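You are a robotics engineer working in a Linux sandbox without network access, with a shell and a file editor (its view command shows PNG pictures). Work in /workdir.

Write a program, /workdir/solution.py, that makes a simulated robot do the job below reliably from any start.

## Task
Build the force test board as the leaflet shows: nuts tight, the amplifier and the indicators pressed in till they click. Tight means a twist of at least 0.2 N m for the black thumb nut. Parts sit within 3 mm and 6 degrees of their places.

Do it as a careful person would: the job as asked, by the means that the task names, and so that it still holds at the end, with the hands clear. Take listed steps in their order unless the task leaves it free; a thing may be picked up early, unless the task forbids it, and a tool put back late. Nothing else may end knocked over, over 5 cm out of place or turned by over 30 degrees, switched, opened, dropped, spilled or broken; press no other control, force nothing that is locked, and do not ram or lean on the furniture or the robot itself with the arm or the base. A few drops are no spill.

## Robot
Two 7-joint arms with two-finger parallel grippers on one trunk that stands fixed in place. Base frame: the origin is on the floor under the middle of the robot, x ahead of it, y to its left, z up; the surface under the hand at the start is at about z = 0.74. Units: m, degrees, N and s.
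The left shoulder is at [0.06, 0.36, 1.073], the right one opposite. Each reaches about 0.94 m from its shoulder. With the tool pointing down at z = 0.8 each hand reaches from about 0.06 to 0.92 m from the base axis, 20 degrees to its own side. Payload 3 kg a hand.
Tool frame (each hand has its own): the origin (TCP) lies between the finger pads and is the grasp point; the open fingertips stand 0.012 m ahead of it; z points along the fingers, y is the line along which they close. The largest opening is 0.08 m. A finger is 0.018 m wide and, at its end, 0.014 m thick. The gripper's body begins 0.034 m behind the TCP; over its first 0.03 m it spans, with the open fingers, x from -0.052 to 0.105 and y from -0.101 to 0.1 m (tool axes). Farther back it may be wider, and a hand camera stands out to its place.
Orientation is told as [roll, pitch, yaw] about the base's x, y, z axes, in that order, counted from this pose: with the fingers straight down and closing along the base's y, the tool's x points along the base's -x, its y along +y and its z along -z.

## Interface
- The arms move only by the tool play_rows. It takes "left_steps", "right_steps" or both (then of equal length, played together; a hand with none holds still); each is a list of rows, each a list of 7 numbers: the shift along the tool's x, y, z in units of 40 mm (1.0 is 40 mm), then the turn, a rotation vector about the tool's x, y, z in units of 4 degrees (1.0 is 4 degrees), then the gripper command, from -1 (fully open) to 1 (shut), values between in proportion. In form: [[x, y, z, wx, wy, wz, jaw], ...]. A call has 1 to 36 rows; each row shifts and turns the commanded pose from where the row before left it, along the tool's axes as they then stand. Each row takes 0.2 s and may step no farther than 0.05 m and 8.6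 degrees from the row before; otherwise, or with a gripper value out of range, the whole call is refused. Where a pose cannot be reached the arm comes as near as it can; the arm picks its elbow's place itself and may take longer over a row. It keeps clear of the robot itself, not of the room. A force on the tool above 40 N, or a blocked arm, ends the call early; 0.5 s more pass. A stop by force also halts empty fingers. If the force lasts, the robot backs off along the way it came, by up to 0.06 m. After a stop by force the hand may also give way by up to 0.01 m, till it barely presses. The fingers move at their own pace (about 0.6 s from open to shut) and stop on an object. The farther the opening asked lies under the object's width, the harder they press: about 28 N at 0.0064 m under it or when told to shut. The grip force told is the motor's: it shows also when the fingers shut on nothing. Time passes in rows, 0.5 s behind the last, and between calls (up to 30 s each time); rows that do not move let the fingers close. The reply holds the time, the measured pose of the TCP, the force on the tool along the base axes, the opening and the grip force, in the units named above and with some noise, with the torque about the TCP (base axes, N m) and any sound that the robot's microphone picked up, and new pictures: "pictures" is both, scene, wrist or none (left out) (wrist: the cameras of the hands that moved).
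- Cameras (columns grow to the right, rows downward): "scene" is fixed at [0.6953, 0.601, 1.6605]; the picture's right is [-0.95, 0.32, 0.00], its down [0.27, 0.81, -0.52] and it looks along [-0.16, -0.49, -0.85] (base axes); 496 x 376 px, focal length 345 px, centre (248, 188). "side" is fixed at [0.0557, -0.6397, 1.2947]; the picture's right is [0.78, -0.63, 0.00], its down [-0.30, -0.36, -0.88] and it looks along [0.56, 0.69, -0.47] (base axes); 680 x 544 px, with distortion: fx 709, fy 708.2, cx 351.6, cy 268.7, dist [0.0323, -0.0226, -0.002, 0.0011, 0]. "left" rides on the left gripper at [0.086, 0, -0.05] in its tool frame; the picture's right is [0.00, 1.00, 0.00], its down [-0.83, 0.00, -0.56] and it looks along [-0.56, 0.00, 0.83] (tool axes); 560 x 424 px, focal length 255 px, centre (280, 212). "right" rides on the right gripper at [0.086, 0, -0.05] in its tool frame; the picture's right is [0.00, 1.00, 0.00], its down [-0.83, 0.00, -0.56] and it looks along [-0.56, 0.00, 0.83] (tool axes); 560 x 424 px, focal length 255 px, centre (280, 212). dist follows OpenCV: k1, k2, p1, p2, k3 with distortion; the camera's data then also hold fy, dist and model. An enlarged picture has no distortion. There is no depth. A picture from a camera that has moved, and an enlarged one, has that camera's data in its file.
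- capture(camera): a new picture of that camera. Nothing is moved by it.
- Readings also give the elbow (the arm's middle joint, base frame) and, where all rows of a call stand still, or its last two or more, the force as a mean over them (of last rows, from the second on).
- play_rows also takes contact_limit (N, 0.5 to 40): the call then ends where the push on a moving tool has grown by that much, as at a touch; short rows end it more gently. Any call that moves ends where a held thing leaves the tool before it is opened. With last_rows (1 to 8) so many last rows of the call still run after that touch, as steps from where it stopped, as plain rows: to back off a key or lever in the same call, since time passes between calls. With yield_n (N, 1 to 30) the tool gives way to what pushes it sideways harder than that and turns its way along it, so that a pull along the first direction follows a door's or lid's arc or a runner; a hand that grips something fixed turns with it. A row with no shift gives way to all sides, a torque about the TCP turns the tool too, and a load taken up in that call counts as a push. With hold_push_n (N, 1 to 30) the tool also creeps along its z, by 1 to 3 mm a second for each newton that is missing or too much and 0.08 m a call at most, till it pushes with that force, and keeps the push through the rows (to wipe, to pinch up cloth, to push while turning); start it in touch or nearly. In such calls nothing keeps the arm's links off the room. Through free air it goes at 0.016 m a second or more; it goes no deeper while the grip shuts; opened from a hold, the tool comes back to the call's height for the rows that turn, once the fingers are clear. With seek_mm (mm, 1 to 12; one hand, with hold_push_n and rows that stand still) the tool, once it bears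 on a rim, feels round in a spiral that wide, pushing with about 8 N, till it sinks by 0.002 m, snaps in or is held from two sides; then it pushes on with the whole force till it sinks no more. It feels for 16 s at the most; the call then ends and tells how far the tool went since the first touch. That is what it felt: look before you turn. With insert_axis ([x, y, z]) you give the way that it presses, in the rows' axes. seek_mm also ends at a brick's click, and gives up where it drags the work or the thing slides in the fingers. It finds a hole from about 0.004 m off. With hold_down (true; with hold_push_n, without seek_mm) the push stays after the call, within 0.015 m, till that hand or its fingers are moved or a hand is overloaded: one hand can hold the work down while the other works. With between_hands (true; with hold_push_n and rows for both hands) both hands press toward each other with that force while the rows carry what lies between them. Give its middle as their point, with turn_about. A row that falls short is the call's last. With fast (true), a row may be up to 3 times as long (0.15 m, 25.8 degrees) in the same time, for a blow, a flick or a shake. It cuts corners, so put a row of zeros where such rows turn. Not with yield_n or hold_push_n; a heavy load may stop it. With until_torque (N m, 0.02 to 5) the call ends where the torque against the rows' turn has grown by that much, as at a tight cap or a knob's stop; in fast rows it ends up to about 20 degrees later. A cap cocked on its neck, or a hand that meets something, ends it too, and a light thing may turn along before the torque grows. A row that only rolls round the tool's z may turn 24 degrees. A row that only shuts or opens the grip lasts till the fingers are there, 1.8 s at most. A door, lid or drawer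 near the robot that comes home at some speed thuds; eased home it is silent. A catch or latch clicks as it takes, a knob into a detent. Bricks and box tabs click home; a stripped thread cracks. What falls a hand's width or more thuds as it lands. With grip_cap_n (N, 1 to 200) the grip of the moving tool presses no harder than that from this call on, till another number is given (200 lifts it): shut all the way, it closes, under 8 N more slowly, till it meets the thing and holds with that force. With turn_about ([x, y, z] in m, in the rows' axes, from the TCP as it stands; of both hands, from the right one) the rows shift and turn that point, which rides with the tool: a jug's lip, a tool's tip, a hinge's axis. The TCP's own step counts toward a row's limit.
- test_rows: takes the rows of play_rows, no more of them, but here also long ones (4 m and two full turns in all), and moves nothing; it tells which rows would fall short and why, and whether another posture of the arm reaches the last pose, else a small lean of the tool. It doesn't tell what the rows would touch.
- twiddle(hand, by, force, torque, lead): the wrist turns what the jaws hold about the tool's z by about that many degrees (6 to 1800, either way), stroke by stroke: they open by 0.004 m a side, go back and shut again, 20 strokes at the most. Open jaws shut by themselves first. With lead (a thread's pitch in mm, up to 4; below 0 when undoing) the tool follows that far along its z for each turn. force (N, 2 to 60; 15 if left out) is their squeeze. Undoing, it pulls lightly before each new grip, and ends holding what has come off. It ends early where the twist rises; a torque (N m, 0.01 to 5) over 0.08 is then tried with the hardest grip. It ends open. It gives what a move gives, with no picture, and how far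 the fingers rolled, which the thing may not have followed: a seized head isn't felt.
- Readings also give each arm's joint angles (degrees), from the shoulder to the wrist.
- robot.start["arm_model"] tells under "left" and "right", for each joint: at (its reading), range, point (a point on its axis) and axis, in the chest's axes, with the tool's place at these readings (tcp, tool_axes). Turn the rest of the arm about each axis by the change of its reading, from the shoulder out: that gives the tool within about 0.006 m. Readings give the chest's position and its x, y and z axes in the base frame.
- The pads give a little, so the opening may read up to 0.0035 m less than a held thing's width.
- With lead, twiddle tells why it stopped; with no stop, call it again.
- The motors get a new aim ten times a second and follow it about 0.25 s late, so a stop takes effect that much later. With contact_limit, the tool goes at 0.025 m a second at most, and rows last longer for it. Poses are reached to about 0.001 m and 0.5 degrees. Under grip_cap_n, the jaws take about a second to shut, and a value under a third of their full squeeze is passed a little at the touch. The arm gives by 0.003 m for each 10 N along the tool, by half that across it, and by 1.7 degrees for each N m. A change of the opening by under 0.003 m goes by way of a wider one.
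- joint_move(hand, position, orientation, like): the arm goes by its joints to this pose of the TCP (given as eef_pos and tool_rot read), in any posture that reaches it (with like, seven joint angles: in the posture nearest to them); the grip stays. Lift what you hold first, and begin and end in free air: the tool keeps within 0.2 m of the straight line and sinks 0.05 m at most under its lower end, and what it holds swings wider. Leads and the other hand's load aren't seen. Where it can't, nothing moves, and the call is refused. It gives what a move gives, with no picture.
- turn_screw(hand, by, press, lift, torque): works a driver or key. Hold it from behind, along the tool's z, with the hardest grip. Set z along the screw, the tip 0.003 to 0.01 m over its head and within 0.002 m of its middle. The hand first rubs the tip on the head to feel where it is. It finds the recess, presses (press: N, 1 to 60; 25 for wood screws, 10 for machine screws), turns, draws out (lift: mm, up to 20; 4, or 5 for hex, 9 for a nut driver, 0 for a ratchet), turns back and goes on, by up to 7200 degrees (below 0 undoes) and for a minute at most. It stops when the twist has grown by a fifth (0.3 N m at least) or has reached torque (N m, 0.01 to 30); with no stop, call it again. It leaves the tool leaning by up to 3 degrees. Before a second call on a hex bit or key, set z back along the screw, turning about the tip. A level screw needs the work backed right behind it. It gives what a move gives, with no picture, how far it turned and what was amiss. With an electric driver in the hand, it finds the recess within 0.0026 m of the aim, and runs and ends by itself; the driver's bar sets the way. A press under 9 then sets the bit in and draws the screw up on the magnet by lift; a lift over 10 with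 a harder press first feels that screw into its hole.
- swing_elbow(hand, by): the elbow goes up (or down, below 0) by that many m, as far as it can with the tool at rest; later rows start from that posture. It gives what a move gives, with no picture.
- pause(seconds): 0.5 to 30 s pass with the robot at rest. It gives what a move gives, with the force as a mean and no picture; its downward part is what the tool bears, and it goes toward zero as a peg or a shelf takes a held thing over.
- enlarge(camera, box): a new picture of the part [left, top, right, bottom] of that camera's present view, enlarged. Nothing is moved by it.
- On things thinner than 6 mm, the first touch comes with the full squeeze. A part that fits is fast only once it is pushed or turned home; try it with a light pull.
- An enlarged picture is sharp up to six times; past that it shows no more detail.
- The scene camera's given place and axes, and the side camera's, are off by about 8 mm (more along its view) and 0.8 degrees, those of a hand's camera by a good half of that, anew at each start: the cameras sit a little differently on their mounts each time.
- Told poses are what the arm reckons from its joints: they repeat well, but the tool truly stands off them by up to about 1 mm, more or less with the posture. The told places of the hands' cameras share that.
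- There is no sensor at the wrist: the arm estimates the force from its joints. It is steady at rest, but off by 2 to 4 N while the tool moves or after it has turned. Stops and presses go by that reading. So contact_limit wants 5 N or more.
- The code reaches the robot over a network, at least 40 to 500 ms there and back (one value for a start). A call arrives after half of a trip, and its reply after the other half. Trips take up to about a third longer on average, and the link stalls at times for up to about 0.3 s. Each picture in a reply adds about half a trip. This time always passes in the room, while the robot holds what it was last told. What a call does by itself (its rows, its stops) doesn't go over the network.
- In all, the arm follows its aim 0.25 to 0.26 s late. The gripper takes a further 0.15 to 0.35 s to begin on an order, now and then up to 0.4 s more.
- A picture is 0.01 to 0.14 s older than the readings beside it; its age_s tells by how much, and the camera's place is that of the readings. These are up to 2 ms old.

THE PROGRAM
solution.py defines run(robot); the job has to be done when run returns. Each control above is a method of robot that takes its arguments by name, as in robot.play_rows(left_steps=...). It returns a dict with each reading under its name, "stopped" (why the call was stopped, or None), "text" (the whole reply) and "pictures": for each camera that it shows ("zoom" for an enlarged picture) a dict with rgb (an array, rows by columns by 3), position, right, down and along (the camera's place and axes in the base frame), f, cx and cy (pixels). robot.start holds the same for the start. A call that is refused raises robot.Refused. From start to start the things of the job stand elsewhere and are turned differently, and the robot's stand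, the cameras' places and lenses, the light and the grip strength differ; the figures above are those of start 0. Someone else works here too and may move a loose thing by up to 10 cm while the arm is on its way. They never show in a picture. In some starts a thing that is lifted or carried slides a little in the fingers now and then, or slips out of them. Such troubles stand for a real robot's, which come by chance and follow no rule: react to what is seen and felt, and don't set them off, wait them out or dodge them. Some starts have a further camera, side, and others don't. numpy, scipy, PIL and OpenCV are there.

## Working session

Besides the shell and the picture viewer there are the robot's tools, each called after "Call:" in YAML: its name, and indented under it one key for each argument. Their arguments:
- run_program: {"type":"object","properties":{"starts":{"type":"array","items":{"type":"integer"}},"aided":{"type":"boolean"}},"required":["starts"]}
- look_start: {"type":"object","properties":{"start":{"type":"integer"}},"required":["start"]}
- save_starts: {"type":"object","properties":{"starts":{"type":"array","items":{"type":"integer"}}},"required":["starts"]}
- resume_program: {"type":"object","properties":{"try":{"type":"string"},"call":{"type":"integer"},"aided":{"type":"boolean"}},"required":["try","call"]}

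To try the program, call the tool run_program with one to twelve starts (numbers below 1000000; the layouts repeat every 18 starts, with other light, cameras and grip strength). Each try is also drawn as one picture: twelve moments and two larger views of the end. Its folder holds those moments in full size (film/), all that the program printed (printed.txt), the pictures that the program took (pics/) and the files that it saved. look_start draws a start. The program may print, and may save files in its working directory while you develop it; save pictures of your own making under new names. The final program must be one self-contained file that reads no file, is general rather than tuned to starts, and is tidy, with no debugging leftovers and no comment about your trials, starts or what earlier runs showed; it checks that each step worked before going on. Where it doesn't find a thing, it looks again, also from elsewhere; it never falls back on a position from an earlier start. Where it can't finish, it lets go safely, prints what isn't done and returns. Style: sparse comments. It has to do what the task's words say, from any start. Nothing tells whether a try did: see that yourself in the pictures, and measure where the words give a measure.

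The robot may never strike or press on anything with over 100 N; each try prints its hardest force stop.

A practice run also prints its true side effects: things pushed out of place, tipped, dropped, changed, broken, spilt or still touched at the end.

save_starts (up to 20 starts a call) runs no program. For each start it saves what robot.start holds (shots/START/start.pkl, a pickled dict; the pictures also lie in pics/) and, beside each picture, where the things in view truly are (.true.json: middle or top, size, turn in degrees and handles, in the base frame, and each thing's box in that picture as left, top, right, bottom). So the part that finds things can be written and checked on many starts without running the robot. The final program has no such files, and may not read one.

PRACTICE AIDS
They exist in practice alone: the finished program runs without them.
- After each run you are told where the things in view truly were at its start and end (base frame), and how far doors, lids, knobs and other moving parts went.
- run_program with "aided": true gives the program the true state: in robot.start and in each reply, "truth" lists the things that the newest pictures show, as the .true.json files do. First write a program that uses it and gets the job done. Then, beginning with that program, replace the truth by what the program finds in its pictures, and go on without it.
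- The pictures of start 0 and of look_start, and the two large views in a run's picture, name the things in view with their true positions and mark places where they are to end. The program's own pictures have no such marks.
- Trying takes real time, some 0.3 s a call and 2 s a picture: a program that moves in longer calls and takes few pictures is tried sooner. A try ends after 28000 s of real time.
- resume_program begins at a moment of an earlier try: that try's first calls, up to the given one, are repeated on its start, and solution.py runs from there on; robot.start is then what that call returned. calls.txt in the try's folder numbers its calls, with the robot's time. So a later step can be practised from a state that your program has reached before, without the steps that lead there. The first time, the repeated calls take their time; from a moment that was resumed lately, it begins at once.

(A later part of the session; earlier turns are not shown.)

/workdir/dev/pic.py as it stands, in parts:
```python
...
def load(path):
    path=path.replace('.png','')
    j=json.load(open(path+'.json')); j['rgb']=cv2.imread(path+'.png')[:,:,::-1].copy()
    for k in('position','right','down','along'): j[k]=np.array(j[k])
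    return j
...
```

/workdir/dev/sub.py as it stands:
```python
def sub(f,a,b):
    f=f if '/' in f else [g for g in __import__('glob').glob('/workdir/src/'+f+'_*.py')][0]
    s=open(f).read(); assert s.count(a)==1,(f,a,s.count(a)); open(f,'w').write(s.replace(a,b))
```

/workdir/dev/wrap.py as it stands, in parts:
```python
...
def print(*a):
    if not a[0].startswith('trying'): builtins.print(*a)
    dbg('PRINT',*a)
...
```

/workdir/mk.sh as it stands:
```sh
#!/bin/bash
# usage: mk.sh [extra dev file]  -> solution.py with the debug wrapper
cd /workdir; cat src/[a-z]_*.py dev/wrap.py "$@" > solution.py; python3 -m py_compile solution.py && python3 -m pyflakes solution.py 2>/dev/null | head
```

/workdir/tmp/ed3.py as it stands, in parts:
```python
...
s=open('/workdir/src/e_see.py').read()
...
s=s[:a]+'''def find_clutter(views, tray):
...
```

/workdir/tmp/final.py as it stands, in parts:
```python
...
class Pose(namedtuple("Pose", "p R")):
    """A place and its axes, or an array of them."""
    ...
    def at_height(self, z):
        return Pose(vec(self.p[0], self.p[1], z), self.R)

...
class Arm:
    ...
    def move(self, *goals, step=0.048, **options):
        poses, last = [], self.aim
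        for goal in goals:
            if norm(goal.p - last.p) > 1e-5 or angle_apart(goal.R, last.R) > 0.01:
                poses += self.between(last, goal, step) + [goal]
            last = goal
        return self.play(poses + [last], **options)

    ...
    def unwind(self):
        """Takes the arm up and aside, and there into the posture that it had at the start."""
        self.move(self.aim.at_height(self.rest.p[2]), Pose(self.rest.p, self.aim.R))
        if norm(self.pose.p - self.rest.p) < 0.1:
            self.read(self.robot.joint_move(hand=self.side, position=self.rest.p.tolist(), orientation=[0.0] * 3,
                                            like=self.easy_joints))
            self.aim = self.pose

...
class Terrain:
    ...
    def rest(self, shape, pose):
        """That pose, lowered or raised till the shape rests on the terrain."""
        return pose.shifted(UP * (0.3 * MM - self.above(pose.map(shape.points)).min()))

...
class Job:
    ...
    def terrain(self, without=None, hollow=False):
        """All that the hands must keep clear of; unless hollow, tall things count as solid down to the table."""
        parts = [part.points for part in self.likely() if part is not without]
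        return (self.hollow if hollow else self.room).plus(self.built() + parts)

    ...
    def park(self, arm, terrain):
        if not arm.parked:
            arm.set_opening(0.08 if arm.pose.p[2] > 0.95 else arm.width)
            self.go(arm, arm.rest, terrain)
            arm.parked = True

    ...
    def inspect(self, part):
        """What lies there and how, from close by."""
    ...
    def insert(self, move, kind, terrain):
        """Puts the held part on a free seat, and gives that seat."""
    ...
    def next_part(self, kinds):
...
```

View /workdir/tmp/m.png

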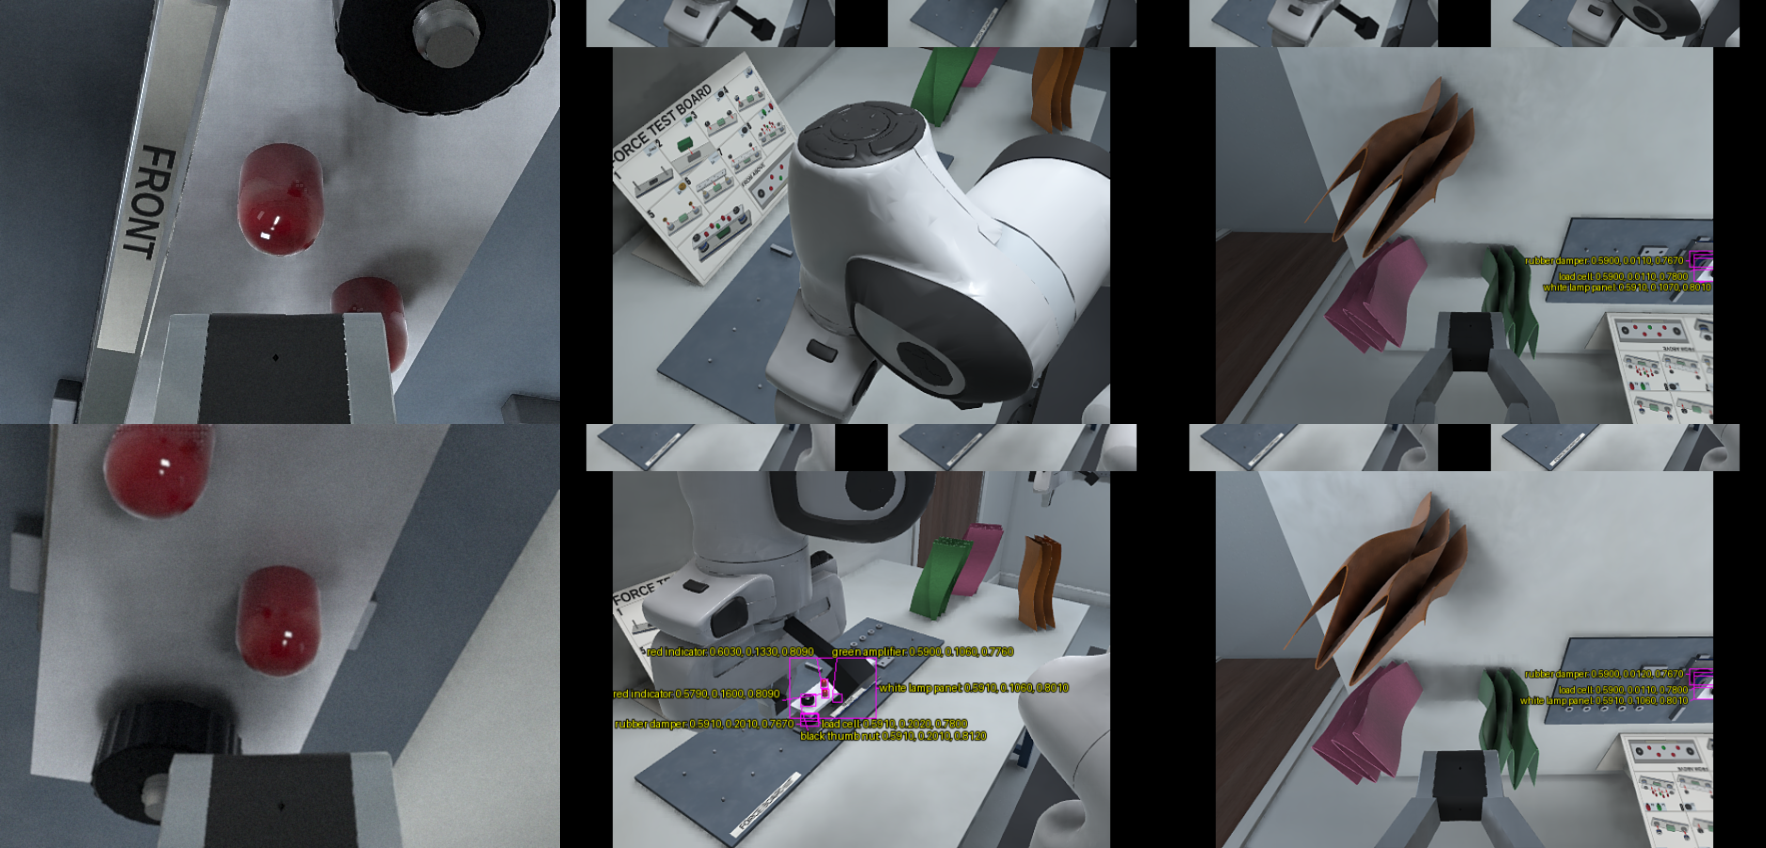

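```bash
cd /workdir && tail -5 runs/032_start123/log.txt | cut -c1-250; tail -6 runs/032_start123/calls.txt; tail -4 runs/032_start126/log.txt | cut -c1-250; tail -4 runs/032_start126/calls.txt; grep -h "go FAILED" runs/03[12]*/log.txt | grep -v "stopped on its way" | grep -v "didn't get" | cut -c1-250 | head -20; echo; awk '$1>640 && $1<792' runs/032_start125/log.txt | cut -c1-330
```

```text
 847.9  board pic[119] s0.71 d[-0.2 -2.0 0.1] 0.0deg [1.0 1.0 -0.1] 0.06
 847.9  gauge red indicator 0 pic[119] s0.71 d[0.0 0.0 -0.2] 0.0deg h -0.2
 847.9 DONE red indicator 0 
 847.9 PRINT The board is built.
 851.1 END cpu 68.87 MB 451
458 843.0 s play_rows
459 845.3 s play_rows
460 846.7 s play_rows
461 847.9 s play_rows
462 848.0 s enlarge
463 851.1 s play_rows
1111.4 PRINT the red indicator sits flush after two hard presses, but gave no click
1111.4 DONE red indicator 0 
1111.4 PRINT The board is built.
1115.9 END cpu 100.8 MB 456
589 1110.2 s play_rows
590 1111.4 s play_rows
591 1111.5 s enlarge
592 1115.9 s play_rows

 671.5  screwed True  right [153.4, -71.5, -104.8, 96.2, -72.5, 74.0, -85.1]
 672.6  board pic[89] s0.85 d[0.0 -1.0 0.1] 0.1deg [-0.1 -1.5 -0.6] -0.66
 672.6  gauge thumb nut 0 pic[89] s0.58 d[0.3 0.6 -0.3] 0.3deg h -0.3
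 703.1  screwed True  right [153.1, -71.8, -104.5, 96.4, -72.9, 74.2, -85.1]
 704.3  board pic[90] s0.87 d[0.1 -0.6 0.1] 0.1deg [-0.0 -2.1 -0.5] -0.73
 704.3  gauge thumb nut 0 pic[90] s0.64 d[0.2 0.7 -0.2] 0.2deg h -0.2
 704.3 DONE thumb nut 0 
 708.3 INSPECT green indicator ([-3.1 -350.2 0.8] t0 h-159 y38) s0.88 -> amplifier ([-3.3 -348.0 7.8] t0 h171 y17) s0.00 green indicator ([-3.5 -350.4 0.8] t0 h-121 y39) s0.92 [91, 92] 
 708.3  plan right w14 pitch0 at [-0.0 -0.0 7.2] tilt0 yaw129  to None strain 0.2 crowd 0.2
 718.2  pick pic[93] s0.72 d[0.6 -0.6 -0.0] 0.0deg w12.9 g38 
 721.9    > r [628.5 43.8 869.2] F [-1.1, 1.1, 1.4] w12.9 right hand out of reach, approached as far as the arm can: row 11 (row 11: joint 1 at its end (1 is at the shoulder); short by 0.009 m and 1.0 degrees)
 723.6    > r [629.3 42.6 927.5] F [0.2, 0.1, 0.7] w12.9 right hand out of reach, approached as far as the arm can: row 2 (row 2: joint 1 at its end (1 is at the shoulder); short by 0.035 m and 0.0 degrees)
 723.6  UNWIND right  [163.5, -80.8, -90.9, 85.5, -80.9, 89.6, -109.2]
 723.6  go FAILED right the hand didn't get there ([628.4 53.5 843.1] t180 h0 y-1) at ([629.3 42.6 927.5] t180 h43 y-2) strain 2 [0.86, 0.04, 47.57, -143.21] [163.5, -80.8, -90.9, 85.5, -80.9, 89.6, -109.2]
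 723.6  lined the hand didn't get there
 728.6    > r [636.5 -294.8 768.9] F [0.8, -0.4, 0.3] w12.9 stopped in row 3 (right hand): TOUCH
 728.6  let go [636.5 -294.8 768.9] w12.9 click False
 731.4 PRINT trying again: the hand didn't get there
 734.8 INSPECT red indicator ([26.0 -286.2 0.8] t0 h-174 y8) s0.88 -> red indicator ([25.2 -285.9 0.8] t0 h-51 y-171) s0.94 [94, 95] 
 734.8  plan right w14 pitch0 at [-0.0 -0.0 7.2] tilt0 yaw129  to None strain 0.0 crowd 0.0
 745.9  pick pic[96] s0.76 d[1.1 -1.5 -0.0] 0.0deg w12.9 g38 
 749.0  hand pic97 s0.67 moved [-0.3 0.0 -0.3] 0.0deg
 749.0  board pic[97] s0.81 d[-0.1 -0.1 -0.2] 0.1deg [-0.1 -2.2 -0.7] -0.66
 749.0  lined [627.9 -0.9 815.2] tilt0 yaw134 lift 4.5 i 3
 755.4  let go [628.4 -0.8 817.1] w12.9 click False
 759.3  board pic[98] s0.81 d[-0.3 0.2 -0.0] 0.0deg [-0.3 -2.1 -0.6] -0.70
 759.3  gauge red indicator 3 pic[98] s0.71 d[-0.1 -0.0 1.2] 0.1deg h 1.2
 759.3  press
 762.9    > r [628.2 -1.4 832.0] F [0.7, -1.7, 1.8] w0.0 heard: snap
 765.5  board pic[99] s0.86 d[0.0 -0.1 -0.1] 0.0deg [-0.3 -2.2 -0.7] -0.72
 765.5  gauge red indicator 3 pic[99] s0.76 d[0.2 0.3 -0.2] 0.1deg h -0.2
 765.5 DONE red indicator 3 
 769.8 INSPECT green indicator ([-3.5 -350.4 0.8] t0 h-121 y59) s0.90 -> amplifier ([-1.3 -357.9 -3.7] t79 h108 y22) s0.00 green indicator ([-5.2 -349.1 0.8] t0 h11 y49) s0.92 [100, 101] 
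 769.8  plan right w14 pitch0 at [-0.0 -0.0 7.2] tilt0 yaw124  to None strain 0.2 crowd 0.2
 779.6  pick pic[102] s0.73 d[1.1 -1.1 -0.0] 0.0deg w12.7 g38 
 782.4    > r [628.8 43.7 869.7] F [-0.1, 0.5, 0.7] w12.7 right hand out of reach, approached as far as the arm can: row 11 (row 11: joint 1 at its end (1 is at the shoulder); short by 0.01 m and 1.0 degrees)
 783.4    > r [629.9 41.5 927.6] F [-0.6, 0.3, 0.7] w12.7 right hand out of reach, approached as far as the arm can: row 2 (row 2: joint 1 at its end (1 is at the shoulder); short by 0.035 m and 0.0 degrees)
 783.4  UNWIND right  [163.8, -78.9, -92.8, 85.0, -78.4, 88.4, -80.0]
 783.4  go FAILED right the hand didn't get there ([628.2 53.3 842.9] t180 h0 y-31) at ([629.9 41.5 927.6] t180 h-167 y-32) strain 2 [0.85, 0.04, 47.51, -113.23] [163.8, -78.9, -92.8, 85.0, -78.4, 88.4, -80.0]
 783.4  lined the hand didn't get there
 788.2    > r [634.6 -293.3 769.1] F [0.2, -1.8, 1.5] w12.7 stopped in row 2 (right hand): TOUCH
 788.2  let go [634.6 -293.3 769.1] w12.7 click False
 791.2 PRINT trying again: the hand didn't get there
```

```bash
cd /workdir && grep -H "screwed" runs/02[1-9]*/log.txt runs/03*/log.txt | python3 -c "
import sys,re,collections
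H=collections.Counter()
for l in sys.stdin:
    m=re.search(r'(left|right) \[(.*?)\]',l)
    if not m: continue
    j=[float(x) for x in m.group(2).split(',')]; H[int(j[0]//20*20)]+=1
    if abs(j[0])>75: print(l.split('/')[1],l.split(':')[1][:8],m.group(1),j)
print(sorted(H.items()))"; grep -c UNWIND runs/02[1-9]*/log.txt runs/03*/log.txt | grep -v ":0"; awk '$1>520 && $1<645' runs/032_start125/log.txt | cut -c1-200; python3 -c "
import pickle; s=pickle.load(open('shots/1/start.pkl','rb')); print(s['arm_model']['right']['range'],s['right_joint angles'], s['arm_model']['right']['axis'])"
```

```text
021_start85  685.0   left [-100.4, -58.4, 103.3, 124.9, 69.1, 62.7, -6.4]
021_start85  713.1   left [-105.2, -44.8, 111.0, 126.2, 57.2, 51.7, -133.5]
021_start85  768.5   left [-99.3, -62.8, 101.2, 124.6, 72.2, 66.5, -7.4]
024_start90  601.4   left [-96.9, -48.2, 111.3, 122.3, 58.9, 54.3, -5.9]
024_start90  632.6   left [-96.2, -49.5, 110.3, 122.2, 60.1, 55.3, -6.3]
024_start92  567.5   right [-107.6, -52.3, 113.3, 113.7, 59.3, 57.9, -159.1]
024_start92  619.4   right [-106.4, -54.9, 111.2, 113.3, 61.6, 60.1, -160.2]
024_start92  726.7   right [-100.1, -60.4, 114.8, 97.6, 60.7, 64.8, -154.2]
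024_start92  779.6   right [-99.4, -61.5, 113.6, 97.5, 61.9, 65.5, -154.5]
029_start101  904.1   left [-97.2, -47.6, 111.8, 122.3, 58.2, 53.7, -5.3]
029_start101  937.4   left [-96.9, -48.4, 111.2, 122.1, 59.2, 54.4, -5.8]
031_start114  623.2   left [-99.0, -63.7, 113.7, 92.9, 62.7, 67.5, -0.7]
031_start114  657.7   left [-99.2, -63.9, 113.6, 92.7, 62.7, 67.8, -1.0]
031_start114  786.8   left [-104.9, -54.8, 112.8, 111.2, 60.8, 59.9, -5.8]
031_start114  844.9   left [-103.8, -56.5, 111.1, 111.3, 62.4, 61.3, -6.6]
032_start121  649.4   left [-103.1, -49.5, 108.1, 125.8, 61.8, 55.2, -3.4]
032_start121  678.7   left [-102.4, -51.0, 107.2, 125.7, 62.9, 56.4, -3.5]
032_start125  671.5   right [153.4, -71.5, -104.8, 96.2, -72.5, 74.0, -85.1]
032_start125  703.1   right [153.1, -71.8, -104.5, 96.4, -72.9, 74.2, -85.1]
032_start127  736.7   left [-105.2, -54.5, 113.2, 111.0, 60.1, 59.6, -5.6]
032_start127  750.9   left [-122.5, -35.7, 135.7, 113.6, 35.1, 44.9, -168.2]
032_start127  788.3   left [-104.1, -56.0, 111.7, 111.2, 61.9, 60.7, -6.2]
[(-140, 1), (-120, 11), (-100, 8), (-80, 2), (-60, 7), (-40, 35), (-20, 73), (0, 68), (20, 47), (40, 11), (140, 2)]
runs/024_start92/log.txt:1
runs/032_start125/log.txt:18
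 524.8  screwed True  left [19.4, 27.8, 0.5, 112.3, -0.5, 40.0, 35.2]
 526.0  board pic[78] s0.84 d[0.5 0.2 -0.0] 0.0deg [0.0 -0.6 -0.7] -0.20
 526.0  gauge thumb nut 1 pic[78] s0.68 d[-0.3 0.4 -0.4] 0.1deg h -0.4
 555.0  screwed True  left [18.7, 27.9, 1.2, 112.4, -0.8, 39.7, 35.5]
 556.2  board pic[79] s0.86 d[0.1 0.8 -0.0] 0.1deg [0.1 0.3 -0.7] -0.32
 556.2  gauge thumb nut 1 pic[79] s0.66 d[-0.2 0.4 -0.3] 0.1deg h -0.3
 556.2 DONE thumb nut 1 
 567.3 INSPECT thumb nut ([-90.0 -351.4 7.6] t90 h-1 y-1) s0.48 -> rubber damper ([-89.1 -348.6 8.7] t90 h-1 y-1) s0.27 thumb nut ([-91.2 -344.7 3.4] t90 h-1 y-1) s0.18 rubber damper ([-89.1 -346.3 8.
 567.3 PRINT trying again: the thumb nut isn't where it was seen
 573.6 INSPECT thumb nut ([125.0 -429.7 -14.6] t19 h-10 y170) s0.39 -> rubber damper ([124.7 -436.1 -11.3] t39 h-11 y169) s0.09 thumb nut ([124.3 -430.1 -13.4] t0 h-125 y84) s0.74 [83, 84, 85] 
 573.6  plan right w27 pitch10 at [-4.3 -0.0 9.5] tilt10 yaw9  to None strain 0.1 crowd 0.0
 584.6  pick pic[86] s0.71 d[-0.4 -0.2 -0.0] 0.0deg w26.1 g38 
 587.2  hand pic87 s0.52 s0.54 moved [-0.0 -0.0 0.8] 0.3deg
 587.2  board pic[87] s0.85 d[-0.3 -1.1 0.0] 0.2deg [-0.2 -0.8 -0.7] -0.55
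 587.2  lined [636.8 -41.1 822.5] tilt10 yaw14 lift 0.5 i 0
 592.7    > r [636.4 -40.3 830.3] F [1.3, 3.0, -0.9] w26.1 stopped in row 9 (right hand): TOUCH
 592.7  let go [636.4 -40.3 830.3] w26.1 click False
 599.9  board pic[88] s0.83 d[0.0 0.4 0.0] 0.0deg [-0.2 -0.4 -0.7] -0.56
 599.9  gauge thumb nut 0 pic[88] s0.68 d[0.5 0.8 7.1] 0.1deg h 7.1
[[-164.0, 164.0], [-99.0, 99.0], [-164.0, 164.0], [6.0, 174.0], [-164.0, 164.0], [-33.0, 179.0], [-209.0, 119.0]] [15.7, -10.0, 5.5, 133.9, 1.1, 56.0, 20.5] [[0.0, 0.0, 1.0], [-0.2709, 0.9626, 0.0], [-0.1668, -0.0469, 0.9849], [-0.3608, 0.9325, -0.0167], [0.7767, 0.2906, -0.5588], [-0.3505, 0.9366, -0.0001], [-0.0003, -0.0002, -1.0]]
```

```bash
cd /workdir && python3 - <<'EOF'
import sys; sys.path.insert(0,'dev')
from sub import sub
sub('a','''    def is_near(self, goal, slack=1.0):''','''    @property
    def wound_up(self):
        """Whether the shoulder has swung far out of the posture that the planning reckons with."""
        return abs(self.reply[self.side + "_joint angles"][0]) > 85

    def is_near(self, goal, slack=1.0):''')
sub('a','''        self.move(self.aim.at_height(self.rest.p[2]), Pose(self.rest.p, self.aim.R))
''','''        self.move(self.aim.at_height(self.rest.p[2]))
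        self.move(Pose(self.rest.p, self.aim.R))
''')
sub('g','''    def travel(self, arm, goal, terrain, **options):''','''    def unwind_arms(self):
        for arm in filter(lambda arm: arm.wound_up, self.arms):
            with suppress(*self.faults):
                self.park(arm, self.terrain())
                arm.unwind()

    def travel(self, arm, goal, terrain, **options):''')
sub('g','''        self.focus = None
        part = self.inspect(self.next_part(kinds))''','''        self.focus = None
        self.unwind_arms()
        part = self.inspect(self.next_part(kinds))''')
EOF
awk '$2>700 && $2<726' runs/032_start125/calls.txt | tr '\n' ';'
cat > dev/only6.py <<'EOF'

class _Proxy:
    def __init__(s,r,start): s._r=r; s.start=start
    def __getattr__(s,k): return getattr(s._r,k)
def _run(robot):
    st=pickle.load(open('/workdir/shots/%d/start.pkl'%(125%18),'rb')); now=robot.pause(seconds=0.5); easy=st['right_joint angles']
    st={**st,**{k:v for k,v in now.items() if k not in ('pictures','text')}}
    arm=Arm(_Proxy(robot,st),'right'); arm.easy_joints=easy; arm.jaw=1.0 if arm.width<.02 else -1.
    builtins.print(arm.pose.p,arm.width,arm.wound_up,st['right_joint angles'])
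    arm.unwind()
    builtins.print(arm.pose.p,arm.width,arm.wound_up,arm.reply['right_joint angles'],arm.reply['time']-now['time'],arm.reply['text'][-400:])
EOF
./mk.sh dev/only6.py
```

```text
339 700.5 s play_rows;340 701.3 s play_rows;341 703.1 s play_rows;342 704.3 s play_rows;343 704.4 s enlarge;344 706.4 s play_rows;345 706.5 s enlarge;346 708.3 s play_rows;347 708.5 s enlarge;348 711.3 s play_rows;349 711.4 s enlarge;350 712.6 s play_rows;351 715.2 s play_rows;352 716.4 s play_rows;353 718.2 s play_rows;354 721.9 s play_rows;355 723.6 s play_rows;
```

Call:
resume_program:
  try: "032_start125"
  call: 354

```text
start 125: the program ran to its end; ended at 732 s after 4 calls; force stops 0; side effects: fb lamp2 is still touched; picture: runs/033_start125/film.png
truly, at the start (base frame, m): rubber damper middle [0.577, 0.387, 0.755], turned 172.0 degrees; load cell middle [0.804, 0.367, 0.758], turned 12.0 degrees; brass spacer middle [0.734, 0.418, 0.754], turned 118.0 degrees; rubber damper middle [0.715, 0.266, 0.755], turned 89.0 degrees; load cell middle [0.587, 0.246, 0.758], turned -8.0 degrees; brass spacer middle [0.621, 0.434, 0.754], turned -177.0 degrees; white lamp panel middle [0.765, 0.055, 0.766], turned -90.0 degrees; black thumb nut middle [0.613, -0.373, 0.747], turned -146.0 degrees; black thumb nut middle [0.765, -0.375, 0.747], turned 58.0 degrees; green amplifier middle [0.684, -0.356, 0.752], turned 38.0 degrees; red indicator middle [0.784, -0.209, 0.761], turned 159.0 degrees; red indicator middle [0.546, -0.066, 0.751], turned 143.0 degrees; green indicator middle [0.637, -0.295, 0.761], turned -164.0 degrees; red indicator middle [0.666, -0.231, 0.761], turned 12.0 degrees; red indicator middle [0.833, -0.104, 0.751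], turned -87.0 degrees; force board base middle [0.64, 0.055, 0.786], turned -90.0 degrees
truly, at the end (base frame, m): rubber damper middle [0.639, -0.041, 0.767], turned 103.0 degrees; load cell middle [0.641, 0.149, 0.78], turned -31.0 degrees; brass spacer middle [0.639, -0.041, 0.792], turned 75.0 degrees; rubber damper middle [0.641, 0.149, 0.767], turned 98.0 degrees; load cell middle [0.639, -0.041, 0.78], turned -12.0 degrees; brass spacer middle [0.641, 0.149, 0.792], turned -119.0 degrees; white lamp panel middle [0.64, 0.053, 0.801], turned -91.0 degrees; black thumb nut middle [0.641, 0.149, 0.812], turned -98.0 degrees; black thumb nut middle [0.639, -0.041, 0.812], turned 29.0 degrees; green amplifier middle [0.64, 0.054, 0.776], turned 89.0 degrees; red indicator middle [0.784, -0.209, 0.761], turned 159.0 degrees; red indicator middle [0.546, -0.066, 0.751], turned 143.0 degrees; green indicator middle [0.362, -0.5, 1.096], turned 67.0 degrees; red indicator middle [0.666, -0.231, 0.761], turned 12.0 degrees; red indicator middle [0.833, -0.104, 0.751], turned -87.0 degrees
[0.6284 0.0441 0.8694] 0.0129 True [163.5, -89.2, -90.3, 86.2, -89.3, 89.4, -108.4]
[ 0.3604 -0.4997  1.1037] 0.0129 False [-16.3, -41.3, -7.5, 151.1, -5.1, 70.3, -20.5] 9.299999999999955 1]
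right_eef_pos: [0.3604, -0.4997, 1.1037]
right_tool_rot: [0.2, 0.1, 0.3]
right_ft_force: [3.5, -3.0, -0.1]
right_ft_torque: [-0.11, 0.22, -0.08]
right_width: 0.0129
right_finger_force: 38.6
right_joint angles: [-16.3, -41.3, -7.5, 151.1, -5.1, 70.3, -20.5]
right_elbow: [-0.0837, -0.3291, 1.364]
chest position: [0.0, 0.0001, 1.0729]
chest axes: [[1.0, 0.0, 0.0], [0.0, 1.0, 0.0], [0.0, 0.0, 1.0]]
```

```bash
cd /workdir && ./mk.sh && rm -rf src_034 && cp -r src src_034
```

```text
(no output)
```

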